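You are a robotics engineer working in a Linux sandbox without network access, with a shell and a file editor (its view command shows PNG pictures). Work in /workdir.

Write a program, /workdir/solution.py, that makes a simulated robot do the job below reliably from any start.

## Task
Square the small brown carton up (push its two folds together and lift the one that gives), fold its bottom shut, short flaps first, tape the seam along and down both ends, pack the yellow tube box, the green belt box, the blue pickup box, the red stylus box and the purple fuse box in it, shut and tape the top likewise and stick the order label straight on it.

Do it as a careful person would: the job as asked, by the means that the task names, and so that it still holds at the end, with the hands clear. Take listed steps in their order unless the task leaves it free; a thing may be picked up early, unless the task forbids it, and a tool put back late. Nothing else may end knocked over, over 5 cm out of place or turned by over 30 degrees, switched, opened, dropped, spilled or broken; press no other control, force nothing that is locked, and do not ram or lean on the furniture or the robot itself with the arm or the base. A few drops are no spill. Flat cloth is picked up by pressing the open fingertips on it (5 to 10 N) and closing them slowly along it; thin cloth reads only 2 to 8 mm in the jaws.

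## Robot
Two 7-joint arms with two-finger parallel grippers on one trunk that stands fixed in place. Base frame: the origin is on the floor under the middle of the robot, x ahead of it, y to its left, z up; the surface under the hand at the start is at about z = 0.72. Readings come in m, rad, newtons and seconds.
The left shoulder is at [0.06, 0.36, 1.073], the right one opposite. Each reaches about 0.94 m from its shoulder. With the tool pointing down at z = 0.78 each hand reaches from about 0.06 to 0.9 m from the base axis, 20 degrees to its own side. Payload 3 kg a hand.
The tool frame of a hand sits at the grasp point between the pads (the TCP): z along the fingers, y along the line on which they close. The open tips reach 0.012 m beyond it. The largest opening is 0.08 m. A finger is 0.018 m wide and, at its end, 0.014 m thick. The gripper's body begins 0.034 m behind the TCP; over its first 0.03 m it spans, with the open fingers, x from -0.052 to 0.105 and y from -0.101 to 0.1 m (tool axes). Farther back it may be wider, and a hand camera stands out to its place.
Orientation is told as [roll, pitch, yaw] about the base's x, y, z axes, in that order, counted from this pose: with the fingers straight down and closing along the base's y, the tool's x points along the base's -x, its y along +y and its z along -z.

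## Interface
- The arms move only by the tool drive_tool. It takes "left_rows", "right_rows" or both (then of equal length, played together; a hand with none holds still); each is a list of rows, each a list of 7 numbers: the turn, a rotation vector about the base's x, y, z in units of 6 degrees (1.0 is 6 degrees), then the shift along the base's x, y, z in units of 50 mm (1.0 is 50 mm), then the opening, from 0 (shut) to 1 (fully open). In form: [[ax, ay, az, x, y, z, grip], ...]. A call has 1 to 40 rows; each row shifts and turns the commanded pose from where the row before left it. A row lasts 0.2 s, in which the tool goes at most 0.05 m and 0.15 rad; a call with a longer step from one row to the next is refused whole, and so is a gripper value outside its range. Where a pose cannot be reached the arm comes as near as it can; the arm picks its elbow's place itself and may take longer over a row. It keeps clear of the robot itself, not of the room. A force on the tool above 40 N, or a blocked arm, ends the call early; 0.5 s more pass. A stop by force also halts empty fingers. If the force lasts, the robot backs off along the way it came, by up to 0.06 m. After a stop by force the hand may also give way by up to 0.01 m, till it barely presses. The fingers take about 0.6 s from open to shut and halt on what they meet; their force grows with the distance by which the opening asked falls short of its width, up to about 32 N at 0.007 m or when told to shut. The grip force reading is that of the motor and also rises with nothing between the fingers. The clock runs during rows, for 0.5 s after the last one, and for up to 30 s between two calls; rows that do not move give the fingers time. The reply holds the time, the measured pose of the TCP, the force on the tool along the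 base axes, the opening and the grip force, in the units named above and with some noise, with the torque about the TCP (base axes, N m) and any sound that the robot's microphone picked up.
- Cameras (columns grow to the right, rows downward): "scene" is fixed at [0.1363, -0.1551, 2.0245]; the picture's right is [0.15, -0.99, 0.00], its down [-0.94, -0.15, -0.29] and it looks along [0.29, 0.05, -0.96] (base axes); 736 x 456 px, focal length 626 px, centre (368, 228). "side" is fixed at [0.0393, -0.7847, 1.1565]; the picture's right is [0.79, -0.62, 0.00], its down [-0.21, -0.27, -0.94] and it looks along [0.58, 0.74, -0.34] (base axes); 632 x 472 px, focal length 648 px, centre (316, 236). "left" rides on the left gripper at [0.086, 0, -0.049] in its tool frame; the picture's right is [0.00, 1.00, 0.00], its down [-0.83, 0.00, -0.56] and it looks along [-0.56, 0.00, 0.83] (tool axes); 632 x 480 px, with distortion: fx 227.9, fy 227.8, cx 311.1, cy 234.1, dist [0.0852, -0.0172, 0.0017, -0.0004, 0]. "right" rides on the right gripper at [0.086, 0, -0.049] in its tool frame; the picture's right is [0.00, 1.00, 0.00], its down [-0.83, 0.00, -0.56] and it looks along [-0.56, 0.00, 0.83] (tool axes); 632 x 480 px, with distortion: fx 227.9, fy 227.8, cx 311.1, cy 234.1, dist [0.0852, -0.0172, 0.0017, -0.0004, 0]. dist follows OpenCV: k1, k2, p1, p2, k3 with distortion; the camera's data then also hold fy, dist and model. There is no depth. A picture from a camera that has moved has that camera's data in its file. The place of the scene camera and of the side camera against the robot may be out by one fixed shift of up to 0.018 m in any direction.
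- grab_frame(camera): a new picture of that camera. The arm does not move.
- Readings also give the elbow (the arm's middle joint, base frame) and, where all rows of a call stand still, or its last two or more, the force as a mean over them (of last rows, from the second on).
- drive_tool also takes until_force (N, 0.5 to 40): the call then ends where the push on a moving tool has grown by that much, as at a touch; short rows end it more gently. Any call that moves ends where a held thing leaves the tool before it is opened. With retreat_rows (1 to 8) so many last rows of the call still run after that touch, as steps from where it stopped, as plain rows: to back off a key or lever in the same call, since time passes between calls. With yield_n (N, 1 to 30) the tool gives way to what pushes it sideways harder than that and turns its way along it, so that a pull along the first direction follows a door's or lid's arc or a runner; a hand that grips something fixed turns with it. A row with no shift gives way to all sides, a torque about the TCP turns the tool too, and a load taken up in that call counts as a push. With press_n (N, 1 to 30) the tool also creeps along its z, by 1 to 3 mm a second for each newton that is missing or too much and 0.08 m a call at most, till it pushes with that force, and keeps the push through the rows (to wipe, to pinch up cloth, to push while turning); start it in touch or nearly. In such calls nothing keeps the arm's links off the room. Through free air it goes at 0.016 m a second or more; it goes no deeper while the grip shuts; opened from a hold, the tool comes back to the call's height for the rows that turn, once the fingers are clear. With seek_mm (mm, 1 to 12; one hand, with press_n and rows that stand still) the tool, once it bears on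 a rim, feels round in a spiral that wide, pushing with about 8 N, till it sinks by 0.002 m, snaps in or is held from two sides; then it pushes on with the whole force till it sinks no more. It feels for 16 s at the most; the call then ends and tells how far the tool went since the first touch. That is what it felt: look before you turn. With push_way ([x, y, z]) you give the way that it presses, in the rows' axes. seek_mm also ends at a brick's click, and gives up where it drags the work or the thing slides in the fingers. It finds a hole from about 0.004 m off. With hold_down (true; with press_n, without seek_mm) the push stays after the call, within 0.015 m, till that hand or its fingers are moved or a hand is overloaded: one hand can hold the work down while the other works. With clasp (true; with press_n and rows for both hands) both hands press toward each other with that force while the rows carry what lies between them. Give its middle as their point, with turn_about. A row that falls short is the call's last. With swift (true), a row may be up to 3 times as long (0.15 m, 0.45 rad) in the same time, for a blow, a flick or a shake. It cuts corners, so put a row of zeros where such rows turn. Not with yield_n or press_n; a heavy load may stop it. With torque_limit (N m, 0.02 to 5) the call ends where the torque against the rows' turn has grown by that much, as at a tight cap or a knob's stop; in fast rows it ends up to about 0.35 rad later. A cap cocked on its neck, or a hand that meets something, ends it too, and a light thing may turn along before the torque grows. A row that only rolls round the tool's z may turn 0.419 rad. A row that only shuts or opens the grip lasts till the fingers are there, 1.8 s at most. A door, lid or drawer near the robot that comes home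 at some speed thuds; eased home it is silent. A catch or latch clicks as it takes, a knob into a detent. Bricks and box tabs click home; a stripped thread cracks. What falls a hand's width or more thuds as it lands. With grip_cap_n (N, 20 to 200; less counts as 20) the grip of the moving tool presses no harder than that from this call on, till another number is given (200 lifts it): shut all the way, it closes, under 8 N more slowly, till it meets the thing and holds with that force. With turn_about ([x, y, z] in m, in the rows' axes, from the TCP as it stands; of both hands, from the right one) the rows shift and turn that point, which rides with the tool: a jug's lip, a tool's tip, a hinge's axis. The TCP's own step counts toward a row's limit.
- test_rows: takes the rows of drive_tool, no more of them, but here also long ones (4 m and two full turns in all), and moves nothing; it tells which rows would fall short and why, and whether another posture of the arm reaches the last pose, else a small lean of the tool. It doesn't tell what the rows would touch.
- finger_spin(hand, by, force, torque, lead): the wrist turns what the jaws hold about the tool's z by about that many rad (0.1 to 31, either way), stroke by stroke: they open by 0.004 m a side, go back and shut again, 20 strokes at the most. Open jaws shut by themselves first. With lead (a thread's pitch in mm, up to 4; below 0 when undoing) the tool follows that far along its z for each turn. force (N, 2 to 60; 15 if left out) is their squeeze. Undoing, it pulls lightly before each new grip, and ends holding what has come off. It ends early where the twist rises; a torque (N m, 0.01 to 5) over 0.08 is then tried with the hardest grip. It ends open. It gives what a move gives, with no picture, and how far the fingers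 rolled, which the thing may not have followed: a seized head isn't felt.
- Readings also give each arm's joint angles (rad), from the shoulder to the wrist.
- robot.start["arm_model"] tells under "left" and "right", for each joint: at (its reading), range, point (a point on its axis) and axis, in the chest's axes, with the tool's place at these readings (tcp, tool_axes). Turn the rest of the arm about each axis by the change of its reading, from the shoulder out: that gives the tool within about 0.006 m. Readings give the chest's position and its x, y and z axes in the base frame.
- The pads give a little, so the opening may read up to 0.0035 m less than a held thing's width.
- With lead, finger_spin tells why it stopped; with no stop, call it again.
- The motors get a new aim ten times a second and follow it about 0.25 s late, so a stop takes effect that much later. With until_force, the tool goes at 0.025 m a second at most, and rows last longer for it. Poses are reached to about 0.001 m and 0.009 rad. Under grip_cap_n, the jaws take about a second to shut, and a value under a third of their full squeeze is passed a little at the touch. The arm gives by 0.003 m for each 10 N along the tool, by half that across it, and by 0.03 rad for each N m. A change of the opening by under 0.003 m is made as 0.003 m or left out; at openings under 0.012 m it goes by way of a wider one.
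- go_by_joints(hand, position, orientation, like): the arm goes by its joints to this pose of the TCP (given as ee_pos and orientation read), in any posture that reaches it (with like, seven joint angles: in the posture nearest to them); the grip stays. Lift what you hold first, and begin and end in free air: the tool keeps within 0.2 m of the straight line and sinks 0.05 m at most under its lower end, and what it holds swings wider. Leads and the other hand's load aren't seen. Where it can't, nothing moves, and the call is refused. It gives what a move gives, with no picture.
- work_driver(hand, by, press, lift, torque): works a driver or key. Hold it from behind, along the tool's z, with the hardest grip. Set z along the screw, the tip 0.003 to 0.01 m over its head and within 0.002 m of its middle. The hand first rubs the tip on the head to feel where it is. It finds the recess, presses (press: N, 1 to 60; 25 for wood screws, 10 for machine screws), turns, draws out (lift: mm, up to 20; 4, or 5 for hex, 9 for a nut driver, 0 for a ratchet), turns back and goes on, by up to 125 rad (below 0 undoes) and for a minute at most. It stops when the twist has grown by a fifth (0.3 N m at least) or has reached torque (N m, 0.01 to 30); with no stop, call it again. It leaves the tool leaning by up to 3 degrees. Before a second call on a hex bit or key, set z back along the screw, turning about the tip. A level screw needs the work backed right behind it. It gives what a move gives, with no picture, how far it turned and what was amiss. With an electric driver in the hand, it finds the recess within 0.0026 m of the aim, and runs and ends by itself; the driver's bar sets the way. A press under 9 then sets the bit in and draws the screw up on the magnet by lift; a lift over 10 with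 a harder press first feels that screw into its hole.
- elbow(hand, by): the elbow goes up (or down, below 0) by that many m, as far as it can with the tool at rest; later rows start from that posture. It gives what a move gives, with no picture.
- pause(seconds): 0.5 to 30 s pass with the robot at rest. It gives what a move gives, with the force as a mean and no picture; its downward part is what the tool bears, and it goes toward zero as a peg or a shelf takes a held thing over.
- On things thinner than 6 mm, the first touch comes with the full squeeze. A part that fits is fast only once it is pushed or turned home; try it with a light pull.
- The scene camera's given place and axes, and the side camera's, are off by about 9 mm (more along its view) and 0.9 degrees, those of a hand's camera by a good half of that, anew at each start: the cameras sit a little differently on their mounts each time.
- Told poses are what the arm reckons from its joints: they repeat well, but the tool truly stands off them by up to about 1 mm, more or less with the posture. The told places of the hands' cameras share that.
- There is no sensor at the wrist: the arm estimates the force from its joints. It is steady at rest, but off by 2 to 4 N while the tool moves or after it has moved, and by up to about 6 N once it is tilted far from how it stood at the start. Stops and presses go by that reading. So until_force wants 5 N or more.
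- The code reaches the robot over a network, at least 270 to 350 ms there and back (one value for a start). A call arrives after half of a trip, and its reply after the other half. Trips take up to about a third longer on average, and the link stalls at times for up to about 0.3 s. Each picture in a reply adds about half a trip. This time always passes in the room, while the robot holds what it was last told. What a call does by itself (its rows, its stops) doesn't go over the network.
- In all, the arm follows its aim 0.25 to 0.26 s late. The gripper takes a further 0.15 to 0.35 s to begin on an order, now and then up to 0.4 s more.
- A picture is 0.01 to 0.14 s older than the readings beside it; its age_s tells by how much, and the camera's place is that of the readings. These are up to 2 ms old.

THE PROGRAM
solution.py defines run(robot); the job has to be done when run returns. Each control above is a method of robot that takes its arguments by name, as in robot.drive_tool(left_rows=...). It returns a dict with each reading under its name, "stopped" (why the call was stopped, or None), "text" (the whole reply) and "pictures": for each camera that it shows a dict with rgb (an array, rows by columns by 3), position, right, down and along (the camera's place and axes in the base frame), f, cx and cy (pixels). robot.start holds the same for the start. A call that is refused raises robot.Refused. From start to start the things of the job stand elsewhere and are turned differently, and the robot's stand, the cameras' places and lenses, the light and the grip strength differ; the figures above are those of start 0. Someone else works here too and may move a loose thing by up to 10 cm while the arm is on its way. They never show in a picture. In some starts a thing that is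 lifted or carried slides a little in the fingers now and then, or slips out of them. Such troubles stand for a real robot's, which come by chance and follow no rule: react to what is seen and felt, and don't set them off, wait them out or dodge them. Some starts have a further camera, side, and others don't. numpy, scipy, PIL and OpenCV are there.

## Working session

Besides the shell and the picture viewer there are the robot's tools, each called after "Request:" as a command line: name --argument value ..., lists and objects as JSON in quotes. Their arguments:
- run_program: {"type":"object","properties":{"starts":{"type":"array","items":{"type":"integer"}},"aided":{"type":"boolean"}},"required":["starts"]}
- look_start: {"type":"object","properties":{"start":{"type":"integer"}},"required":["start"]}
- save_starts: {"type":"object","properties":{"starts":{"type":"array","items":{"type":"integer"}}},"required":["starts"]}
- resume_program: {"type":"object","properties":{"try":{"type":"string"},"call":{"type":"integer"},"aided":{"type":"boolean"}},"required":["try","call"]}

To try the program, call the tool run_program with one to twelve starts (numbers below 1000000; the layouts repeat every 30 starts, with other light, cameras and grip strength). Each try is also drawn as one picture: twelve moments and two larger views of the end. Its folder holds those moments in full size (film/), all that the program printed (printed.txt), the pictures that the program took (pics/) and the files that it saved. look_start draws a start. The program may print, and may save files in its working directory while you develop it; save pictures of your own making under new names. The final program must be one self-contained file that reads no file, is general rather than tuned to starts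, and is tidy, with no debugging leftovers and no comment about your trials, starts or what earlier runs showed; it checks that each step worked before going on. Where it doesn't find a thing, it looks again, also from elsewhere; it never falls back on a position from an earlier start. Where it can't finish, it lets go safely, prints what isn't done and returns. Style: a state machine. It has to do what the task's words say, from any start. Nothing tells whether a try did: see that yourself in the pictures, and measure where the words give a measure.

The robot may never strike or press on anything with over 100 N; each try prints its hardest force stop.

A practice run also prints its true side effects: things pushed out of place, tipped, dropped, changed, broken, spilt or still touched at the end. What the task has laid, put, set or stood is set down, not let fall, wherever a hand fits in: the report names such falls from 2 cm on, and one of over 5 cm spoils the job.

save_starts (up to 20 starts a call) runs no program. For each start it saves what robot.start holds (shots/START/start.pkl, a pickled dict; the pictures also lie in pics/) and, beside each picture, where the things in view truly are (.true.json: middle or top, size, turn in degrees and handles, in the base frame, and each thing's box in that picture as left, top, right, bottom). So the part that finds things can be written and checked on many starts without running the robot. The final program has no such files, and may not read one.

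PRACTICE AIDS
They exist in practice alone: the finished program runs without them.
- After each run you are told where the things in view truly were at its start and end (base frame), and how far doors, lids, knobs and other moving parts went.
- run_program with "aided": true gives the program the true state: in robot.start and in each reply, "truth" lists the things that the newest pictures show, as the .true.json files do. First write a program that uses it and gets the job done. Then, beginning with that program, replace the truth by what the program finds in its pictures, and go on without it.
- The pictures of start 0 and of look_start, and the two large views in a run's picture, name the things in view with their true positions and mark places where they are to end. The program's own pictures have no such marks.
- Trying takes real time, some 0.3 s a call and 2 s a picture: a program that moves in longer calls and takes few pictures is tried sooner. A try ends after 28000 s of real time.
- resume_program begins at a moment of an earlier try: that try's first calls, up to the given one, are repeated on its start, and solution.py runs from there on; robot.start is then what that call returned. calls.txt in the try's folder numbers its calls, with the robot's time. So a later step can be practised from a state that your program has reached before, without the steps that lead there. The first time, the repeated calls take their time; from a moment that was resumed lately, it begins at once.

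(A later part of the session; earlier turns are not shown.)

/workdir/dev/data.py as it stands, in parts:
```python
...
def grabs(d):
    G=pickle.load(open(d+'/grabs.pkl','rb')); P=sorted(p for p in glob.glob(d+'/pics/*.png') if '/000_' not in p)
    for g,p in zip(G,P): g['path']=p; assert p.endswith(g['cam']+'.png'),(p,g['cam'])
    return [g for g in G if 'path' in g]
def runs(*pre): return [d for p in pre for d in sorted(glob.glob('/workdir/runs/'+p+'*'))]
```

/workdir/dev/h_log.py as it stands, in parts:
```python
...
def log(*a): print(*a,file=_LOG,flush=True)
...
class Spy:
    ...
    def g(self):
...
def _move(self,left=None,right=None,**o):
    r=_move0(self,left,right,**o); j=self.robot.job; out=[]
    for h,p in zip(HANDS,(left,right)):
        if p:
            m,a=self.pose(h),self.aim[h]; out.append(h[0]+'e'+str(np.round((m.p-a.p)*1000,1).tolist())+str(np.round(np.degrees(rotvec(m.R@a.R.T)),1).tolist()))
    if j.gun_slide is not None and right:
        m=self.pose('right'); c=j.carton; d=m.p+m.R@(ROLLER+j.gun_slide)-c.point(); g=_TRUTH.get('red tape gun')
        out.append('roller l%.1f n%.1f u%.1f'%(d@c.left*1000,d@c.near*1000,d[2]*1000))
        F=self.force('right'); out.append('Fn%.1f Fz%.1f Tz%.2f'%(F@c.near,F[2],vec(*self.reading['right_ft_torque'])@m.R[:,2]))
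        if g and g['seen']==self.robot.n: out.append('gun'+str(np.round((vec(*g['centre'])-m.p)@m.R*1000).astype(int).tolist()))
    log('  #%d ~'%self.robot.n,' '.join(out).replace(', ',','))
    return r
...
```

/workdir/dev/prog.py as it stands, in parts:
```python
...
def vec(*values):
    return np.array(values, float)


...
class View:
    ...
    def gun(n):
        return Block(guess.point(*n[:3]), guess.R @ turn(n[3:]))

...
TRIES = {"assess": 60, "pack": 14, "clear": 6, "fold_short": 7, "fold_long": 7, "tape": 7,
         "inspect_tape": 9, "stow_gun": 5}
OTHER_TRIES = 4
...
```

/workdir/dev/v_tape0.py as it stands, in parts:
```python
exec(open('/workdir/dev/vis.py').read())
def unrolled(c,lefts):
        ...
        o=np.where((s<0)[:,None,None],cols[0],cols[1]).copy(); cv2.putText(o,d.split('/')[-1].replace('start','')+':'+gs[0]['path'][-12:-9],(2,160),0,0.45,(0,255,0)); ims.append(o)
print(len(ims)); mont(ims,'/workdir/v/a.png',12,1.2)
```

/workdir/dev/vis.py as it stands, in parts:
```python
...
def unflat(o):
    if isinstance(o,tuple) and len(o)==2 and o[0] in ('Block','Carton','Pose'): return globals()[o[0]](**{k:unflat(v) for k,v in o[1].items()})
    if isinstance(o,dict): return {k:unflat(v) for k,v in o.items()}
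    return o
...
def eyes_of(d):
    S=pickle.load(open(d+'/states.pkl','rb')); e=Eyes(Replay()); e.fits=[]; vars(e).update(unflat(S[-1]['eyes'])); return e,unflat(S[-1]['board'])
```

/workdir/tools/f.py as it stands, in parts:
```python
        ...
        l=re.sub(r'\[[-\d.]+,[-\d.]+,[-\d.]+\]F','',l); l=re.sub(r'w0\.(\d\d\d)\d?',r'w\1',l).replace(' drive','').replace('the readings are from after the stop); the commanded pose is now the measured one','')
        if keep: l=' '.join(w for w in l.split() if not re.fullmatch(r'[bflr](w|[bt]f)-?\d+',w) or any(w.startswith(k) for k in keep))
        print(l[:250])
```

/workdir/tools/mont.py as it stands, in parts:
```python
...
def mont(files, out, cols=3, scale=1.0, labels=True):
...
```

```bash
cd /workdir && cat > tools/ex.py <<'EOF'
import sys,glob,re
for pat in sys.argv[1:]:
  for d in sorted(glob.glob('/workdir/runs/'+pat)):
    print(d); on=False
    for l in re.sub(r'\n  #\d+ ~',' |',open(d+'/log.txt').read()).split('\n'):
        if l.startswith('EXP') or 'TROUBLE' in l or 'find_gun_in' in l: print(l[:110]); on=True
        m=re.search(r'roller l(\S+) n(\S+) u(\S+) Fn(\S+) Fz(\S+) Tz(\S+)(?: gun(\S+))?',l)
        if m and on: print('  l%.0f n%.1f u%.1f Fn%s Fz%s T%s'%(float(m[1]),float(m[2]),float(m[3]),m[4],m[5],m[6]),(m[7] or '').strip('[]'),re.search(r' r\[[^]]*\]F\[[^]]*\]w0.0(\d+)',l)[1],' '.join(re.findall(r'heard: ([a-z, ]*)',l)))
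EOF
python tools/ex.py 065_start1 > /tmp/a; python tools/ex.py 065_start6 > /tmp/b; paste -d'|' <(cut -c1-72 /tmp/a | awk '{printf "%-72s\n",$0}') <(cut -c1-72 /tmp/b)
```

```text
/workdir/runs/065_start1                                                |/workdir/runs/065_start6
  TROUBLE stopped in row 3 (right hand): the force on the tool passed it|  see find_gun_in_ s0.61 [] 0s ([-1.4, -1.5, 0.1], [168.7, 33.6, 11.5])
  see find_gun_in_ s0.54 [] 0s ([-1.5, -0.6, 0.7], [168.3, 35.1, 14.7]) |  l-220 n0.4 u51.6 Fn-1.1 Fz-4.2 T0.28 27,-17,14 22 
  l-220 n1.0 u52.6 Fn3.0 Fz0.8 T-0.00 27,-17,15 218                     |  l-0 n-134.4 u42.3 Fn-2.1 Fz-4.4 T0.27 27,-17,14 22 
  l0 n-134.1 u41.2 Fn4.1 Fz0.2 T-0.23 27,-17,16 218                     |  see find_gun_in_ s0.56 [] 0s ([-0.9, -0.7, 0.6], [169.5, 34.7, 4.9])
  see find_gun_in_ s0.59 [] 0s ([-1.3, -0.2, 0.1], [169.1, 33.0, 13.4]) |EXP far wall
EXP far wall                                                            |  l-1 n-121.1 u-62.6 Fn-1.3 Fz-3.2 T0.12 27,-18,14 22 
  l0 n-122.0 u-62.9 Fn3.4 Fz1.5 T0.04 27,-17,15 218                     |  l-1 n-115.0 u-62.8 Fn-2.3 Fz-3.5 T0.17 27,-18,15 22 
  l-0 n-115.5 u-62.6 Fn2.6 Fz0.1 T-0.07 27,-18,15 218                   |  l-1 n-114.2 u-56.8 Fn-3.7 Fz-4.7 T-0.07 27,-17,15 22 
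  l-0 n-115.1 u-56.5 Fn0.4 Fz0.3 T-0.42 27,-17,15 218                   |  l-1 n-113.8 u-51.0 Fn-4.6 Fz-4.5 T-0.26 27,-18,15 22 
  l0 n-113.7 u-50.8 Fn0.3 Fz0.7 T-0.61 27,-18,15 22                     |  l-1 n-113.4 u-45.5 Fn-5.7 Fz-5.7 T-0.40 27,-18,15 22 
  l0 n-113.1 u-45.7 Fn-1.6 Fz0.2 T-0.89 28,-18,15 22                    |  l-2 n-112.4 u-39.0 Fn-6.2 Fz-5.2 T-0.68 27,-18,14 22 rip 
  l0 n-110.7 u-40.0 Fn-1.4 Fz-0.6 T-0.89 27,-18,15 223 rip              |  l-2 n-110.5 u-33.4 Fn-6.5 Fz-5.0 T-0.52 27,-19,14 22 rip 
  l-0 n-109.5 u-33.4 Fn-1.0 Fz0.5 T-0.80 27,-18,15 223 rip              |  l-2 n-108.5 u-27.8 Fn-6.8 Fz-5.5 T-0.59 27,-19,14 222 
  l-0 n-107.2 u-27.2 Fn-2.1 Fz0.5 T-0.97 27,-18,15 225                  |  l-2 n-106.8 u-22.0 Fn-7.4 Fz-5.0 T-0.57 27,-19,15 224 
  l-0 n-105.2 u-21.7 Fn-2.8 Fz-0.6 T-0.83 26,-19,15 227                 |  l0 n-50.0 u12.8 Fn-4.6 Fz5.3 T0.24 28,-17,15 22 rip, rip 
  l1 n-49.8 u13.5 Fn1.6 Fz10.5 T-0.10 28,-17,16 218 rip, rip            |  l-1 n40.4 u12.8 Fn-3.1 Fz4.9 T0.16 28,-17,15 22 rip 
  l2 n41.0 u13.4 Fn2.3 Fz12.7 T-0.00 29,-17,16 218 rip                  |EXP near wall 30 -0.02 0.009
EXP near wall 30 -0.02 0.009                                            |  l0 n123.8 u-12.5 Fn-2.3 Fz-2.8 T0.47 28,-18,15 22 rip 
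  l1 n124.2 u-11.4 Fn3.6 Fz1.4 T0.02 29,-17,16 218 rip                  |  l1 n109.3 u-21.1 Fn3.7 Fz-2.2 T0.80 30,-15,15 229 rip 
  l2 n109.9 u-21.8 Fn6.0 Fz0.3 T0.38 30,-16,15 227                      |  l-0 n108.7 u-29.2 Fn2.0 Fz-1.7 T0.83 30,-16,15 229 
  l1 n109.4 u-29.7 Fn6.3 Fz1.6 T0.31 30,-16,16 227                      |  l0 n108.9 u-39.1 Fn2.6 Fz-1.8 T0.96 30,-15,15 229 rip 
  l1 n109.5 u-39.2 Fn5.0 Fz1.3 T0.30 30,-15,16 227                      |  l0 n108.8 u-49.1 Fn3.1 Fz-0.9 T0.90 30,-15,15 229 
  l1 n109.1 u-49.1 Fn5.8 Fz1.5 T0.47 30,-16,16 227                      |  l0 n108.4 u-58.1 Fn1.5 Fz-1.0 T0.85 30,-16,15 229 
  l1 n108.7 u-58.3 Fn6.7 Fz1.6 T0.55 30,-15,16 227                      |  l-1 n116.5 u-62.4 Fn0.4 Fz-3.4 T0.49 30,-16,15 229 
  l-0 n118.0 u-63.1 Fn3.7 Fz1.4 T0.14 30,-16,16 228                     |  l-0 n158.5 u101.8 Fn-0.8 Fz-3.9 T0.27 29,-17,14 22 snap 
  l0 n160.0 u102.3 Fn4.3 Fz1.0 T-0.02 30,-17,15 218 snap                |  l-0 n39.4 u17.3 Fn-1.1 Fz-3.5 T0.36 29,-18,14 22 
  l-0 n40.6 u17.2 Fn2.2 Fz0.2 T-0.07 30,-17,15 218                      |  l0 n39.5 u14.2 Fn-0.5 Fz9.3 T0.65 30,-17,15 22 rip 
  l0 n39.1 u14.5 Fn3.2 Fz13.6 T0.07 30,-18,16 218 rip                   |EXP near wall 30 -0.012 0.009
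EXP near wall 30 -0.012 0.009                                           |  l-1 n122.3 u-12.0 Fn-2.8 Fz-3.1 T0.31 29,-18,15 22 rip 
  l0 n123.2 u-12.1 Fn2.4 Fz1.1 T-0.08 30,-17,15 218 rip                 |  l1 n109.5 u-14.4 Fn5.4 Fz-3.3 T1.02 31,-16,14 229 rip 
  l1 n109.2 u-13.4 Fn6.3 Fz0.8 T0.68 31,-15,15 23 rip                   |  l1 n108.5 u-29.5 Fn2.9 Fz-0.9 T0.91 31,-15,14 231 
  l0 n108.7 u-29.7 Fn6.1 Fz1.2 T0.53 31,-16,15 23                       |  l0 n108.6 u-40.0 Fn2.4 Fz-1.5 T0.86 31,-16,15 231 
  l0 n108.9 u-39.3 Fn5.3 Fz0.6 T0.37 32,-16,16 23                       |  l-0 n108.3 u-49.9 Fn2.8 Fz-1.8 T0.88 31,-15,15 231 
  l1 n108.6 u-49.5 Fn6.6 Fz1.8 T0.52 31,-16,15 23                       |  l0 n108.4 u-58.7 Fn1.4 Fz-1.5 T0.82 31,-16,14 231 
  l0 n108.4 u-58.4 Fn5.8 Fz1.8 T0.32 31,-15,15 231                      |  l1 n117.4 u-63.0 Fn2.6 Fz-2.2 T0.55 31,-15,15 231 
  l0 n118.7 u-64.0 Fn3.6 Fz0.7 T-0.04 31,-15,15 23                      |  l-0 n157.6 u101.0 Fn-0.9 Fz-3.1 T0.29 31,-17,14 22 snap 
  l-1 n158.6 u101.6 Fn3.9 Fz1.1 T0.02 31,-17,15 218 snap                |  l-0 n38.4 u17.2 Fn-0.4 Fz-3.7 T0.32 31,-18,14 22 
  l-1 n39.6 u16.9 Fn3.0 Fz1.7 T-0.09 31,-17,15 218                      |  l0 n38.8 u15.6 Fn-0.1 Fz14.2 T0.73 31,-17,14 22 rip 
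  l1 n39.3 u15.8 Fn3.2 Fz17.9 T0.13 31,-17,15 218 rip                   |EXP near wall 20 -0.02 0.009
EXP near wall 20 -0.02 0.009                                            |  l1 n119.4 u-13.8 Fn-1.6 Fz-2.9 T0.41 31,-17,14 22 rip 
  l0 n122.9 u-13.0 Fn2.6 Fz1.1 T0.03 31,-17,15 218 rip                  |  l2 n108.1 u-22.4 Fn6.6 Fz-2.8 T1.08 31,-15,15 233 rip 
  l0 n109.5 u-22.7 Fn8.5 Fz1.8 T0.48 31,-15,15 231 rip                  |  l2 n107.7 u-30.8 Fn3.5 Fz-2.6 T1.04 31,-15,14 233 rip 
  l1 n108.9 u-30.9 Fn8.0 Fz1.7 T0.51 32,-14,15 232 rip                  |  l1 n107.4 u-39.6 Fn2.9 Fz-2.3 T0.86 31,-15,15 233 
  l1 n108.3 u-40.5 Fn6.2 Fz1.0 T0.38 31,-14,15 232                      |  l1 n107.5 u-50.4 Fn2.8 Fz-2.9 T0.87 31,-15,14 233 
  l0 n108.3 u-50.1 Fn5.6 Fz1.7 T0.35 31,-15,15 232                      |  l2 n107.3 u-58.4 Fn2.3 Fz-2.4 T0.89 31,-15,14 233 
  l0 n108.3 u-59.1 Fn5.9 Fz1.9 T0.55 31,-15,15 232                      |  l-0 n116.7 u-63.8 Fn-0.3 Fz-3.9 T0.32 31,-15,15 233 
  l-1 n117.1 u-63.2 Fn4.5 Fz2.0 T0.12 32,-15,15 232                     |  l1 n157.5 u100.6 Fn-1.7 Fz-3.9 T0.16 31,-17,15 22 snap 
  l-2 n158.8 u101.1 Fn3.0 Fz0.6 T-0.07 32,-17,14 218 snap               |  l0 n38.4 u16.2 Fn-2.1 Fz-3.3 T0.39 31,-17,14 22 
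  l-2 n39.2 u16.2 Fn2.6 Fz1.9 T-0.05 31,-18,15 218                      |  l1 n38.0 u15.6 Fn-2.6 Fz14.4 T0.68 31,-17,14 22 rip 
  l-1 n39.3 u16.2 Fn3.1 Fz19.0 T0.19 31,-17,16 218 rip                  |EXP near wall 30 -0.02 0.015
EXP near wall 30 -0.02 0.015                                            |  l1 n121.7 u-13.5 Fn-2.0 Fz-4.2 T0.53 31,-17,14 22 rip 
  l-1 n122.2 u-13.3 Fn3.0 Fz1.6 T0.18 31,-17,16 218 rip                 |  l2 n102.9 u-22.8 Fn4.7 Fz-3.1 T0.95 34,-13,15 242 rip 
  l0 n102.3 u-22.4 Fn6.5 Fz1.1 T0.60 34,-14,15 244 rip                  |  l2 n102.5 u-31.4 Fn3.3 Fz-2.2 T1.04 34,-14,14 242 
  l0 n102.4 u-30.3 Fn6.2 Fz2.0 T0.43 34,-14,15 244                      |  l2 n102.2 u-41.0 Fn3.2 Fz-2.5 T1.03 34,-13,14 242 
  l0 n101.8 u-40.3 Fn6.3 Fz0.4 T0.41 34,-13,15 244                      |  l2 n102.1 u-50.7 Fn3.5 Fz-2.2 T1.06 34,-13,14 242 
  l0 n101.9 u-49.3 Fn7.0 Fz1.3 T0.38 35,-13,16 244                      |  l2 n102.2 u-60.4 Fn3.1 Fz-2.1 T0.97 34,-13,14 242 
  l0 n102.1 u-58.5 Fn5.9 Fz0.7 T0.42 35,-13,15 244                      |  l2 n119.3 u-63.7 Fn5.6 Fz-0.1 T0.73 34,-14,14 238 
  l-0 n120.3 u-64.2 Fn9.2 Fz4.2 T0.18 34,-15,16 235                     |  l1 n156.0 u100.5 Fn-0.8 Fz-5.1 T0.27 33,-17,14 22 snap 
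  l-2 n159.7 u100.4 Fn3.3 Fz0.0 T0.07 34,-18,15 218 snap                |EXP force
EXP force                                                               |  l1 n-86.8 u18.2 Fn-1.3 Fz4.0 T0.29 34,-17,14 22 rip 
  l-1 n-85.1 u24.5 Fn2.7 Fz17.9 T0.19 39,-17,14 218 rip                 |  l1 n-86.6 u18.2 Fn-1.3 Fz7.5 T0.35 34,-17,14 22 
  l-0 n-85.1 u24.5 Fn3.1 Fz21.8 T0.28 40,-18,14 218                     |  l3 n-72.7 u18.1 Fn-4.7 Fz8.7 T0.10 33,-18,14 22 rip 
  l1 n-73.6 u24.0 Fn0.1 Fz22.7 T-0.12 39,-17,15 218 rip                 |  l3 n-58.5 u17.8 Fn-5.1 Fz11.7 T0.31 33,-17,15 22 rip 
  l1 n-58.2 u23.4 Fn0.3 Fz22.1 T-0.31 38,-18,15 218 rip                 |  l3 n-43.6 u18.2 Fn-4.3 Fz11.8 T0.32 33,-17,14 22 rip 
  l1 n-43.7 u23.7 Fn0.2 Fz25.7 T-0.21 39,-18,15 218 rip                 |  l3 n-29.3 u17.8 Fn-4.9 Fz14.7 T0.17 33,-17,14 22 rip 
  l1 n-28.2 u23.6 Fn0.0 Fz25.9 T-0.28 38,-18,16 218 rip                 |  l4 n-14.1 u18.0 Fn-4.5 Fz15.0 T0.28 33,-17,14 22 
  l2 n-14.0 u23.2 Fn-0.0 Fz28.1 T-0.23 38,-17,15 218                    |  l3 n0.5 u18.0 Fn-5.9 Fz17.9 T0.27 33,-18,15 22 rip 
  l1 n0.9 u22.6 Fn-0.3 Fz27.9 T-0.01 37,-18,15 218 rip                  |  l3 n15.2 u18.0 Fn-5.0 Fz20.9 T0.06 33,-17,14 22 rip 
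  l2 n17.0 u21.7 Fn0.3 Fz27.3 T-0.20 36,-18,15 218 rip                  |  l3 n29.6 u17.9 Fn-5.9 Fz19.9 T0.11 33,-17,14 22 rip 
  l2 n31.3 u20.4 Fn1.1 Fz28.3 T-0.04 35,-17,16 218 rip                  |  l3 n44.8 u18.0 Fn-6.2 Fz24.9 T0.28 33,-17,15 22 rip 
  l2 n46.0 u19.5 Fn-0.6 Fz28.0 T-0.23 34,-17,15 218 rip                 |  l3 n59.0 u17.9 Fn-5.8 Fz24.9 T0.26 33,-18,14 22 rip 
  l2 n61.8 u18.0 Fn0.4 Fz28.4 T-0.01 34,-18,16 218 rip                  |  l4 n74.3 u18.0 Fn-5.5 Fz25.6 T0.04 33,-17,14 22 rip 
  l2 n77.0 u17.9 Fn0.0 Fz24.8 T-0.09 33,-18,15 218 rip                  |  l4 n84.6 u17.9 Fn-5.8 Fz26.9 T0.15 33,-17,14 22 
  l2 n86.5 u17.7 Fn0.9 Fz25.7 T-0.06 33,-17,15 218                      |  l2 n88.3 u100.0 Fn-2.4 Fz-5.3 T0.27 33,-18,15 22 
  l-1 n90.5 u100.0 Fn2.6 Fz0.6 T-0.01 33,-17,16 218 rip                 |EXP side
EXP side                                                                |  l-22 n-87.0 u17.9 Fn-2.0 Fz3.8 T0.21 33,-18,15 22 snap 
  l-24 n-85.7 u18.1 Fn2.9 Fz8.4 T-0.12 34,-17,15 218 snap               |  l-22 n-87.2 u17.8 Fn-2.7 Fz21.3 T0.47 33,-17,15 22 
  l-24 n-86.2 u18.0 Fn2.8 Fz23.4 T0.13 34,-17,16 218                    |  l-20 n-74.1 u17.8 Fn-6.0 Fz20.4 T0.18 33,-17,14 22 
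  l-22 n-73.5 u18.0 Fn0.0 Fz23.9 T-0.07 33,-18,15 218                   |  l-18 n-58.8 u17.7 Fn-5.7 Fz21.4 T0.32 33,-17,14 22 
  l-19 n-58.2 u18.1 Fn-0.1 Fz23.3 T-0.21 33,-18,15 218                  |  l-16 n-43.8 u17.9 Fn-5.2 Fz22.1 T0.22 33,-17,15 22 
  l-18 n-43.3 u17.8 Fn0.7 Fz24.3 T-0.16 33,-18,15 218                   |  l-14 n-29.3 u17.9 Fn-6.0 Fz21.8 T0.01 33,-18,14 22 
  l-15 n-29.0 u17.9 Fn0.9 Fz24.6 T-0.25 33,-17,16 218                   |  l-12 n-14.8 u17.9 Fn-6.5 Fz22.7 T0.20 33,-18,14 22 rip 
  l-14 n-13.9 u18.0 Fn-0.6 Fz23.9 T-0.04 33,-18,16 218                  |  l-10 n0.8 u17.7 Fn-5.9 Fz24.3 T0.24 33,-18,14 22 rip 
  l-11 n0.1 u17.7 Fn-0.6 Fz25.6 T-0.07 33,-17,15 218 rip                |  l-7 n15.8 u17.8 Fn-6.5 Fz25.2 T0.19 33,-18,14 22 rip 
  l-9 n16.2 u17.9 Fn0.2 Fz25.9 T-0.14 33,-18,16 218 rip                 |  l-5 n30.0 u17.8 Fn-5.9 Fz25.0 T0.10 33,-18,14 22 rip 
  l-7 n30.0 u17.8 Fn0.3 Fz26.6 T-0.19 33,-17,15 218 rip                 |  l-3 n45.2 u17.9 Fn-6.2 Fz25.6 T0.12 33,-18,14 22 rip 
  l-4 n45.7 u17.8 Fn-0.3 Fz26.8 T-0.22 33,-17,15 218 rip                |  l-1 n60.5 u17.7 Fn-5.3 Fz25.8 T0.18 33,-18,15 22 rip 
  l-2 n60.2 u17.6 Fn-0.2 Fz27.4 T-0.02 33,-18,15 218 rip                |  l2 n88.9 u100.3 Fn-2.2 Fz-5.7 T0.27 33,-17,14 22 
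  l-1 n89.4 u99.5 Fn3.8 Fz0.3 T-0.01 33,-18,16 218                      |
```

```bash
cd /workdir && cat > tools/tr.py <<'EOF'
"""tr.py RUNGLOB [k]: the k calls before each trouble and 4 after"""
import sys,glob,re
k=int(sys.argv[2]) if len(sys.argv)>2 else 2; after=int(sys.argv[3]) if len(sys.argv)>3 else 0; pat=sys.argv[4] if len(sys.argv)>4 else ''
for d in sorted(glob.glob('/workdir/runs/'+sys.argv[1])):
    L=[l for l in open(d+'/log.txt').read().split('\n') if not re.match(r'  #\d+ ~',l)]; st=''
    for i,l in enumerate(L):
        if l.startswith('['): st=l
        if 'TROUBLE' in l and re.search(pat,st+l):
            print('==',d.split('/')[-1],st)
            for m in L[max(0,i-k):i+1+after]:
                m=m.replace(' drive','').replace('(the readings are from after the stop); the commanded pose is now the measured one','').replace('the force on the tool passed its limit','F')
                m=re.sub(r' [bflr](w|[bt]f)-?\d+','',m); print(m[:300])
EOF
python tools/tr.py '064_*' 2 0 'reach|refused'
```

```text
== 064_start1 [34] tape t=691 upright 0.608 0.025 y88.9 s-3 [89 90 90 92]
  #286 t727 l[0.6103,0.0798,0.8337]F[-2,1,11]w0.0797 r[0.5871,0.0135,1.0088]F[0,-1,25]w0.0218  heard: rip C[0.611,-0.046,0.775]y179t90
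  #287 t732 r[0.3709,0.0091,0.9357]F[-3,0,1]w0.0225  right hand out of reach, approached as far as the arm can: row 20 (row 20: joint 2, 7 at its end (1 is at the shoulder); short by 0.02 m and 0.105 rad) heard: rip C[0.611,-0.046,0.775]y179t90
  TROUBLE a pose was out of reach
== 064_start14 [11] fold_long t=151 inverted 0.457 -0.065 y119.9 s3 [62 62  1  3]
  #53 t160 l[0.4201,-0.0011,0.995]F[0,-2,1]w0.0798 r[0.5031,-0.0534,0.9056]F[1,1,4]w0.0  C[0.495,-0.126,0.841]y29t90
  #54 t165 l[0.3705,-0.0515,0.9646]F[-2,1,8]w0.0  left hand out of reach, approached as far as the arm can: row 22 (row 22: the arm would meet the other arm; short by 0.009 m and 0.0 rad) C[0.495,-0.127,0.841]y29t90
  TROUBLE a pose was out of reach
== 064_start14 [28] fold_short t=485 upright 0.455 -0.067 y120.2 s-2 [  3   1 -85 -84]
  #187 t498 l[0.4801,-0.0224,0.9305]F[-1,-1,-3]w0.0  C[0.493,-0.125,0.775]y-150t90
  #188 t500 l[0.3879,-0.0751,0.932]F[-3,-2,-1]w0.0  left hand out of reach, approached as far as the arm can: row 3 (row 3: joint 1 at its end (1 is at the shoulder); short by 0.006 m and 0.0 rad) C[0.493,-0.125,0.775]y-150t90
  TROUBLE a pose was out of reach
== 064_start20 [12] fold_long t=165 inverted 0.459 0.039 y118.9 s3 [90 88 59 54]
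  #53 t173 l[0.4245,0.1034,0.9948]F[2,1,0]w0.08 r[0.5053,0.0491,0.905]F[0,-1,5]w0.0  C[0.486,-0.013,0.843]y29t91
  #54 t176 l[0.3875,0.03,0.9816]F[0,1,0]w0.0  left hand out of reach, approached as far as the arm can: row 13 (row 13: the arm would meet the other arm; short by 0.009 m and 0.0 rad) C[0.486,-0.013,0.843]y29t91
  TROUBLE a pose was out of reach
== 064_start20 [14] fold_long t=194 inverted 0.458 0.049 y120.8 s3 [87 90 55 57]
  #62 t202 l[0.4212,0.1121,0.9953]F[0,-1,1]w0.08 r[0.504,0.0607,0.9052]F[0,-1,6]w0.0  C[0.485,-0.002,0.843]y30t91
  #63 t205 l[0.3754,0.0596,1.0047]F[1,2,2]w0.0  left hand out of reach, approached as far as the arm can: row 11 (row 11: the arm would meet the other arm; short by 0.003 m and 0.052 rad) C[0.484,-0.002,0.843]y30t91
  TROUBLE a pose was out of reach
== 064_start20 [16] fold_long t=221 inverted 0.449 0.056 y120.2 s4 [87 90 54 56]
  #71 t229 l[0.4129,0.1185,0.9956]F[0,0,1]w0.08 r[0.4957,0.0666,0.9053]F[-1,-2,6]w0.0  C[0.478,0.007,0.843]y31t91
  #72 t232 l[0.3667,0.0663,1.0055]F[2,0,1]w0.0  left hand out of reach, approached as far as the arm can: row 12 (row 12: the arm would meet the other arm; short by 0.021 m and 0.0 rad) C[0.477,0.008,0.843]y31t91
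  TROUBLE a pose was out of reach
== 064_start3 [20] spread t=359 upright 0.402 0.044 y121.3 s-2 [  1   1  -2 -12]
  #109 t371 l[0.3231,0.1373,0.8079]F[1,-2,1]w0.0 r[0.4472,-0.0689,0.8077]F[0,-2,3]w0.0  C[0.44,-0.014,0.775]y-149t90
  #110 t373 l[0.3292,0.1271,0.8381]F[1,-1,0]w0.0 r[0.4435,-0.063,0.8653]F[1,-1,0]w0.0  left hand out of reach, approached as far as the arm can: row 3 (row 3: the arm would meet the robot's body; short by 0.027 m and 0.0 rad) C[0.44,-0.014,0.775]y-149t90
  TROUBLE a pose was out of reach
== 064_start3 [32] tape t=617 upright 0.393 0.041 y123.0 s-3 [90 90 90 90]
  #255 t747 l[0.2879,0.2009,1.0087]F[1,0,-2]w0.0798  left hand out of reach, approached as far as the arm can: row 4 (row 4: joint 5, 6 at its end (1 is at the shoulder); short by 0.015 m and 0.035 rad) C[0.435,-0.014,0.775]y-147t90
  #256 go_by_joints REFUSED it found no way there; nothing moved
  TROUBLE a move was refused: it found no way there; nothing moved
== 064_start3 [35] tape t=790 upright 0.395 0.041 y123.7 s-2 [86 84 93 91]
  #298 t887 l[0.2896,0.1991,1.0084]F[0,-1,-1]w0.08  left hand out of reach, approached as far as the arm can: row 4 (row 4: joint 5, 6 at its end (1 is at the shoulder); short by 0.014 m and 0.035 rad) C[0.436,-0.015,0.775]y-146t90
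  #299 go_by_joints REFUSED it found no way there; nothing moved
  TROUBLE a move was refused: it found no way there; nothing moved
== 064_start6 [16] pack t=316 upright 0.610 -0.121 y91.6 s-3 [  1   0 -84 -84]
  #108 t345 l[0.5226,0.2615,0.9303]F[2,0,-1]w0.0332  C[0.615,-0.19,0.775]y-178t90
  #109 t347 l[0.5237,0.2611,0.822]F[1,0,-1]w0.0332  left hand out of reach, approached as far as the arm can: row 5 (row 5: joint 6 at its end (1 is at the shoulder); short by 0.025 m and 0.0 rad) C[0.615,-0.19,0.775]y-178t90
  TROUBLE a pose was out of reach
```

```bash
cd /workdir && wc -l dev/kin.py dev/near2.py dev/body.py dev/mock.py && cat dev/kin.py dev/body.py dev/near2.py | cut -c1-260; sed -n 1,6p runs/064_start14/calls.txt | cut -c1-300
```

```text
   47 dev/kin.py
   31 dev/near2.py
   39 dev/body.py
   50 dev/mock.py
  167 total
import pickle, sys
sys.path.insert(0,'/workdir/dev')
from lib import *
AM=pickle.load(open('/workdir/shots/0/start.pkl','rb'))['arm_model']
CH=V(0,0,1.0731)
def rodr(a,t):
    K=np.array([[0,-a[2],a[1]],[a[2],0,-a[0]],[-a[1],a[0],0]]); return np.eye(3)+math.sin(t)*K+(1-math.cos(t))*K@K
class Arm:
    def __init__(s,h):
        m=AM[h]; s.h=h; s.at=np.array(m['at']); s.P=np.array(m['point'])+CH; s.A=np.array([unit(a) for a in m['axis']])
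        s.tcp=np.array(m['tcp'])+CH; s.R=Rot.from_matrix(np.array(m['tool_axes']).T).as_matrix(); s.rng=np.array(m['range'])
    def fk(s,q):
        R=np.eye(3); t=np.zeros(3); P=[];A=[]
        for i in range(7):
            P.append(R@s.P[i]+t); A.append(R@s.A[i])
            Ri=rodr(s.A[i],q[i]-s.at[i]); t=t+R@(s.P[i]-Ri@s.P[i]); R=R@Ri
        return R@s.tcp+t,R@s.R,np.array(P),np.array(A)
    def ik(s,p,R,q,it=60,k=0.06):
        q=np.array(q,float); mid=s.rng.mean(1); half=(s.rng[:,1]-s.rng[:,0])/2
        for n in range(it):
            pc,Rc,P,A=s.fk(q); e=np.r_[p-pc,0.3*rotvec(R@Rc.T)]
            J=np.vstack([np.cross(A,pc-P).T,0.3*A.T])
            Ji=J.T@np.linalg.inv(J@J.T+4e-4*np.eye(6))
            u=(q-mid)/half; g=-(u**7)*4-0.1*u
            N=np.linalg.svd(J)[2][-1]
            dq=Ji@e+N*np.clip((N@g)*k,-0.03,0.03)*(n<it-4)
            dq*=min(1,0.15/(np.abs(dq).max()+1e-9))
            q=np.clip(q+dq,s.rng[:,0],s.rng[:,1])
        pc,Rc,P,A=s.fk(q)
        return q,np.linalg.norm(p-pc)+0.3*np.linalg.norm(rotvec(R@Rc.T))
    def margin(s,q): 
        m=np.minimum(q-s.rng[:,0],s.rng[:,1]-q); return m.min(),int(m.argmin())+1
    def path(s,W,q=None,it=14):
        q=s.at.copy() if q is None else q; out=[]
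        p0,R0_,_,_=s.fk(q)
        for p,R in W:
            a=rotvec(R@R0_.T); n=max(1,math.ceil(max(np.linalg.norm(p-p0)/0.06,np.linalg.norm(a)/0.3))); worst=0; wm=(9,0)
            for k in range(1,n+1):
                q,e=s.ik(p0+(p-p0)*k/n,Rot.from_rotvec(a*k/n).as_matrix()@R0_,q,it); worst=max(worst,e); wm=min(wm,s.margin(q))
            out.append((q,worst,wm)); p0,R0_=p,R
        return out
ARM={h:Arm(h) for h in ('left','right')}
def rep(h,W,q=None):
    o=ARM[h].path(W,q)
    for (p,R),(q,e,m) in zip(W,o):
        print(h[0],np.round(p,3),'z',np.round(R[:,2],2),'x',np.round(R[:,0],2),'err %.3f marg %.2f j%d'%(e,*m),'q',np.round(q,2))
    return o[-1][0]
from kin import *
import itertools
def boxpts(c,h,R=np.eye(3),n=0.012):
    g=[np.linspace(-a,a,max(2,int(2*a/n)+1)) for a in h]; P=np.array(list(itertools.product(*g)))
    e=(np.abs(np.abs(P)-h)<1e-9).sum(1); return P[e>=1]@R.T+c, e[e>=1]
def cyl(c,a,r,L,n=0.012):
    a=unit(a); u=unit(np.cross(a,[0.3,0.5,0.8])); v=np.cross(a,u)
    return np.array([c+a*s+r*(u*math.cos(t)+v*math.sin(t)) for s in np.linspace(-L/2,L/2,max(2,int(L/n)+1)) for t in np.linspace(0,6.283,int(6.283*r/n)+1)])
CR=np.column_stack([-CAM_D,Y,CAM_A]); 
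PARTS={'body':(V(0,0,-0.05),V(0.021,0.101,0.016),np.eye(3)),'body2':(V(0,0,-0.084),V(0.029,0.102,0.018),np.eye(3)),'grip':(V(0,0,-0.122),V(0.04,0.088,0.017),np.eye(3)),'block':(V(-0.041,0,-0.062),V(0.011,0.02,0.024),np.eye(3)),
 'cam':(CAM_P-CAM_A*0.013,V(0.012,0.014,0.012),CR),'stalk':(V(0.06,0,-0.085),V(0.04,0.005,0.005),rot(Y,-38))}
HAND={k:boxpts(*v) for k,v in PARTS.items()}
def parts(h,p,R,g,q=None,edges=False):
    o={k:(P[e>=2] if edges else P)@R.T+p for k,(P,e) in HAND.items()}
    o['fing']=np.vstack([boxpts(V(0,s*(0.04*g+0.007),-0.011),V(0.009,0.007,0.023))[0] for s in(1,-1)])@R.T+p
    o['l7']=cyl(V(0,0,-0.128),Z,0.044,0.055,0.02 if edges else 0.012)@R.T+p
    o['l6']=cyl(V(0,0,-0.21),Z,0.046,0.11,0.03 if edges else 0.012)@R.T+p
    if q is not None:
        _,_,P,A=ARM[h].fk(q); c=P[5]+A[5]*np.dot(p-P[5],A[5])
        o['j6']=cyl(c,A[5],0.055,0.12,0.03 if edges else 0.015)
        o['l5']=cyl(c-A[4]*0.17*np.sign(np.dot(A[4],c-P[3])),A[4],0.06,0.34,0.03)
    return o
def sdbox(P,c,h,R=np.eye(3)):
    d=np.abs((P-c)@R)-h; return np.linalg.norm(np.maximum(d,0),axis=1)+np.minimum(d.max(1),0)

def world(B):
    B=V(B[0],B[1],0); I=np.eye(3)
    return {'board':(B+V(0,0,0.72),V(0.165,0.39,0.01),I),'table':(B+V(0.2,0,0.70),V(0.41,0.6,0.02),I),
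      'feeder':(B+V(0.101,-0.208,0.7675),V(0.059,0.06,0.0375),I),'label':(B+V(0.063,-0.208,0.805),V(0.045,0.03,0.001),I),
      'boxesL':(B+V(0,0.33,0.75),V(0.17,0.085,0.02),I),'boxesB':(B+V(0.16,0.1,0.75),V(0.06,0.24,0.02),I),
      'gun':(B+V(0,-0.335,0.759),V(0.154,0.063,0.029),I),
      'leaflet':(B+V(0.273,0,0.852),V(0.003,0.21,0.16),rot(Y,35))}
def clear(h,p,R,g,obs,q=None,skip=()):
    o=[]
    for k,P in parts(h,p,R,g,q).items():
        for n,b in obs.items():
            if (k,n) not in skip: o.append((sdbox(P,*b).min(),k,n))
    return sorted(o)
def fmt(o,n=2): return ' '.join('%s/%s %.0f'%(k,m,d*1000) for d,k,m in o[:n])
import sys; sys.path.insert(0,'/workdir/dev')
import body, numpy as np, prog as P, itertools
from kin import ARM, rotvec
A=ARM['right']; print(A.rng.T) if __name__=='__main__' else 0
def best_margin(p,R,q):
    """largest joint margin along the self-motion near q (limits ignored while solving)"""
    def solve(q):
        for _ in range(30):
            pc,Rc,Pp,Ax=A.fk(q); e=np.r_[p-pc,0.3*rotvec(R@Rc.T)]; J=np.vstack([np.cross(Ax,pc-Pp).T,0.3*Ax.T])
            if np.abs(e).max()<2e-5: break
            d=J.T@np.linalg.solve(J@J.T+1e-4*np.eye(6),e); q=q+d*min(1,0.3/np.abs(d).max())
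        return q,np.linalg.svd(J)[2][-1]
    q,N=solve(np.array(q,float)); best=(A.margin(q),q)
    for sg in (1,-1):
        qq,NN=q,N*sg
        for _ in range(14):
            qq,N2=solve(qq+NN*0.12); NN=N2*np.sign(N2@NN); m=A.margin(qq)
            if m[0]>best[0][0]: best=(m,qq)
            elif m[0]<best[0][0]-0.05: break
    return best
def test(B,x,y,yaw,posture,fs=100,fu=-0.068,ns=30):
    c=P.Carton(posture,x,y,yaw,-3 if posture=='upright' else 3); W={k:v for k,v in body.world(B).items() if k in('leaflet','feeder')}
    f=P.gun_pose(c,0,-0.124,fu,fs); cl=body.clear('right',f.p,f.R,0.27,W)[0]
    ms=[best_margin(p.p,p.R,[0.2,0.1,0,2.9,1.2,1.6,-3.6]) for p in (P.gun_pose(c,0,0.123,-0.012,ns),P.gun_pose(c,0,0.1065,-0.057,ns))]
    return cl,min(m[0] for m in ms),ms[1][1]
if __name__=='__main__':
    for a in (((.46,-.1),.397,.023,117,'upright'),((.46,-.05),.434,.029,122,'inverted'),((.56,-.055),.506,.016,105,'upright'),((.61,-.15),.552,-.066,98,'upright')):
        cl,m,q=test(*a); print(a,'%.0f %s'%(cl[0]*1000,cl[1]),np.round(m,2),np.round(q,1))
    B=(.46,-.1)
    for x,y,yaw in itertools.product((.40,.415,.43),(-.07,-.02,.03),(108,116,124,132)):
        cl,m,q=test(B,x,y,yaw,'upright',96,-0.06); _,m2,_=test(B,x,y,yaw,'upright',96,-0.06,36); print(x,y,yaw,'%.0f %s'%(cl[0]*1000,cl[1]),'%.2f j%d'%m,'%.2f'%m2[0],end=' | ' if yaw<132 else '\n')
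1 1.9 s drive_tool
2 2.2 s grab_frame
3 2.7 s grab_frame
4 6.5 s drive_tool
5 6.8 s grab_frame
6 7.3 s grab_frame
```

```bash
cd /workdir && python tools/tr.py '06[45]_*' 2 1 'square|spread.*limit|handle' | cut -c1-260; grep -B12 -m1 '\] tape' runs/064_start13/log.txt | grep -v '~' | cut -c1-200; for s in 1 6 3 23 2 9 14 20 11 13; do grep -E "^  #[0-9]+ ~ le|\] fold_long" runs/064_start$s/log.txt >/dev/null; python - <<EOF
import re
L=open('/workdir/runs/064_start$s/log.txt').read().split('\n[')
o=[]
for x in L:
    if re.match(r'\d+\] fold_long',x) and 'TROUBLE' not in x:
        m=re.findall(r' l\[[^]]*\]F(\[[^]]*\])',x); e=re.findall(r'~ le(\[[^]]*\])',x); o.append((m[1],m[-1],e[-1]))
print($s,o)
EOF
done
```

```text
== 064_start14 [3] square t=48 lying 0.485 -0.099 y0.3 s88 [0 0 0 0]
  #25 t56 l[0.4826,0.0834,0.7447]F[0,-1,0]w0.0 r[0.4705,-0.2357,0.7568]F[0,1,0]w0.0802  C[0.485,-0.032,0.732]y-90t0
  #26 t64 l[0.4828,-0.0085,0.7481]F[1,-1,0]w0.0 r[0.4704,-0.2228,0.8774]F[0,-1,0]w0.0802 stopped in row 40 (right hand): F at 40 N  C[0.486,-0.124,0.732]y-90t0
  TROUBLE stopped in row 40 (right hand): F at 40 N 
  #27 t70 l[0.4816,0.0245,1.0501]F[0,-2,0]w0.0099  C[0.486,-0.082,0.732]y-90t0
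== 064_start20 [1] square t=12 lying 0.485 0.050 y-0.1 s88 [0 0 0 0]
  #10 t27 l[0.4844,0.2302,0.7439]F[0,0,1]w0.0 r[0.4701,-0.0847,0.7563]F[0,1,1]w0.08  C[0.485,0.118,0.732]y-90t0
  #11 t32 l[0.485,0.2079,0.7446]F[1,3,-1]w0.0 r[0.4707,-0.0837,0.8242]F[1,0,0]w0.08 stopped in row 23 (right hand): F at 40 N  C[0.486,0.096,0.736]y-90t0
  TROUBLE stopped in row 23 (right hand): F at 40 N 
  #12 t38 l[0.4843,0.2193,1.0506]F[1,0,1]w0.01  heard: thud C[0.481,0.121,0.732]y-90t0
== 064_start20 [10] tape t=143 inverted 0.460 0.039 y118.8 s3 [90 88 90 90]
  #45 t153 r[0.5375,-0.3175,0.7736]F[2,1,1]w0.0219  C[0.492,-0.024,0.841]y29t90
  see find_gun_in_ s0.29 [] 0s None
  TROUBLE the gun's handle is not between the fingers
  #47 t158 l[0.3928,0.0027,1.0499]F[1,-1,1]w0.01  C[0.491,-0.023,0.841]y29t90
== 064_start3 [3] square t=54 lying 0.436 -0.001 y0.1 s87 [0 0 0 0]
  #25 t62 l[0.435,0.1805,0.7451]F[0,1,1]w0.0 r[0.4196,-0.1374,0.7568]F[1,-2,0]w0.08  C[0.435,0.068,0.732]y-90t0
  #26 t71 l[0.4349,0.091,0.7511]F[-1,2,-1]w0.0 r[0.4201,-0.1216,0.8782]F[-2,-3,2]w0.08 stopped in row 40 (right hand): F at 40 N  C[0.435,-0.024,0.732]y-90t0
  TROUBLE stopped in row 40 (right hand): F at 40 N 
  #27 t77 l[0.4346,0.1234,1.0503]F[1,-1,1]w0.0099  C[0.436,0.021,0.732]y-91t0
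== 064_start3 [18] spread t=338 upright 0.412 0.032 y121.4 s-2 [ 1  2 -1  0]
[18] spread t=338 upright 0.412 0.032 y121.4 s-2 [ 1  2 -1  0]
  #103 t343 l[0.3538,0.0893,0.8816]F[2,-4,-2]w0.0 r[0.4385,-0.0503,0.8777]F[-2,2,2]w0.0 stopped in row 11 (left hand): F at 46 N  C[0.449,-0.026,0.775]y-149t90
  TROUBLE stopped in row 11 (left hand): F at 46 N 
  #104 t349 l[0.3441,0.1057,1.0521]F[1,0,0]w0.0099  C[0.445,-0.02,0.774]y-149t79
== 065_start1 [1] square t=11 lying 0.635 0.050 y-0.0 s88 [0 0 0 0]
  #11 t36 l[0.6349,0.1394,0.7465]F[1,3,-7]w0.0 r[0.6203,-0.0719,0.8807]F[-4,-5,15]w0.0799  C[0.636,0.024,0.737]y-90t3
  #12 t38 l[0.6357,0.1413,0.7512]F[0,1,2]w0.0 r[0.6198,-0.0699,0.8775]F[0,-2,1]w0.0799 stopped in row 3 (right hand): F at 40 N  C[0.636,0.028,0.732]y-90t0
  TROUBLE stopped in row 3 (right hand): F at 40 N 
  #13 t44 l[0.6355,0.1742,1.0489]F[-1,0,1]w0.0099  C[0.638,0.075,0.732]y-91t0
  see find_carton s0.75 [0.75] 1s ('inverted', 'inverted', [-0.4, -0.4], [-0.2, -0.6], [58, 62, -1, 3], [59, 62, -1, 0])
[9] fold_long t=158 inverted 0.548 -0.016 y97.8 s2 [58 62 -1  3]
  #60 t165 drive l[0.5453,0.0072,0.8965]F[1,0,3]w0.0796 r[0.5965,-0.0311,0.9314]F[-1,-1,5]w0.0  C[0.555,-0.083,0.841]y8t90 bbf-1 btf1 bw93 fbf57 lbf90 lw87 rbf90 rw87
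  #61 t168 drive l[0.539,0.0577,0.997]F[1,0,-1]w0.0796 r[0.5952,-0.022,0.9051]F[-1,0,3]w0.0  C[0.555,-0.083,0.841]y8t90 bbf-1 bw93 fbf86 ftf1 lbf90 rbf89 rtf-0 rw87
  #62 t176 drive l[0.4812,-0.0238,0.9]F[0,1,11]w0.0  C[0.555,-0.083,0.841]y8t90 bbf90 bw93 fbf90 lbf90 ltf0 lw87 rbf90 rw87
  #63 t178 drive r[0.575,-0.2143,1.0879]F[2,0,0]w0.08  C[0.555,-0.083,0.841]y8t90 bbf90 bw93 fbf90 ftf1 lbf90 ltf0 lw87 rbf90
  see find_carton s0.87 [0.87] 0s ('inverted', 'inverted', [-0.3, 1.1], [-0.1, -0.4], [90, 89, 90, 90], [90, 90, 90, 90])
[10] tape t=178 inverted 0.549 -0.013 y97.9 s2 [90 89 90 90]
1 [('[0,0,1]', '[-2,-2,11]', '[-0.3,-1.4,5.5]'), ('[-1,-1,0]', '[-2,0,10]', '[0.7,-0.2,5.8]')]
6 [('[0,-1,-1]', '[-2,1,11]', '[1.3,-2.8,6.1]'), ('[1,-1,1]', '[1,1,12]', '[0.5,0.2,6.6]')]
3 [('[-1,1,0]', '[-1,1,14]', '[-0.2,-2.9,6.1]'), ('[1,0,-1]', '[-2,2,18]', '[-0.3,0.1,6.1]')]
23 [('[2,-2,2]', '[1,0,14]', '[0.2,-0.9,6.1]'), ('[2,-2,1]', '[0,3,19]', '[0.1,0.2,6.3]')]
2 [('[1,1,1]', '[0,1,15]', '[0.6,-0.6,6.4]'), ('[1,2,-2]', '[-1,2,11]', '[1.0,0.0,7.0]')]
9 [('[-1,1,1]', '[-4,1,8]', '[0.0,-1.3,6.4]'), ('[-1,1,2]', '[0,2,11]', '[0.1,-1.3,6.4]')]
14 [('[0,-2,0]', '[0,-1,11]', '[0.5,-0.9,5.7]'), ('[0,-2,-1]', '[2,-2,12]', '[0.7,-1.5,6.4]')]
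20 [('[0,-1,1]', '[0,0,12]', '[0.1,-0.2,6.0]')]
11 [('[0,0,1]', '[-2,-1,12]', '[-0.3,-0.8,5.6]'), ('[0,-1,1]', '[0,1,14]', '[1.1,0.3,6.1]')]
13 [('[1,0,-1]', '[0,1,11]', '[0.3,1.0,6.6]'), ('[2,0,-1]', '[-1,1,14]', '[0.2,-1.5,6.2]'), ('[1,1,1]', '[-1,3,15]', '[-0.2,-0.9,6.6]')]
```

```bash
cd /workdir && export OMP_NUM_THREADS=1 && cat > dev/v_inh.py <<'EOF'
exec(open('/workdir/dev/vis.py').read())
def inhand(*pre):
    for d in runs(*pre):
        try: G=[g for g in grabs(d) if g['state'] in('tape','stow_gun') and g['cam']=='right']; e,_=eyes_of(d)
        except Exception: continue
        for a,b in zip(G,G[1:]):
            pa,pb=(unflat(g['aim'])['right'] for g in (a,b))
            if pa.opening==0 and pa.p[2]<0.79 and pb.opening==0 and pb.p[2]>0.9: yield d,e,a,b
def truth(g):
    p=unflat(g['aim'])['right']; t=g['truth'].get('red tape gun'); return t and np.round((vec(*t['centre'])-p.p)@p.R*1000,1)
if __name__=='__main__':
    ims=[]; seen=set()
    for d,e,a,b in inhand('064'):
        if d in seen and not d.endswith('start3'): continue
        seen.add(d)
        o=np.vstack([cv2.imread(g['path'])[:400,:480] for g in (a,b)]); cv2.putText(o,d.split('/')[-1][4:]+' '+str(truth(b)),(5,440),0,0.8,(0,255,0),2); ims.append(o)
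    print(len(ims)); mont(ims[:16],'/workdir/v/a.png',8,0.48)
EOF
python dev/v_inh.py
```

```text
15
```

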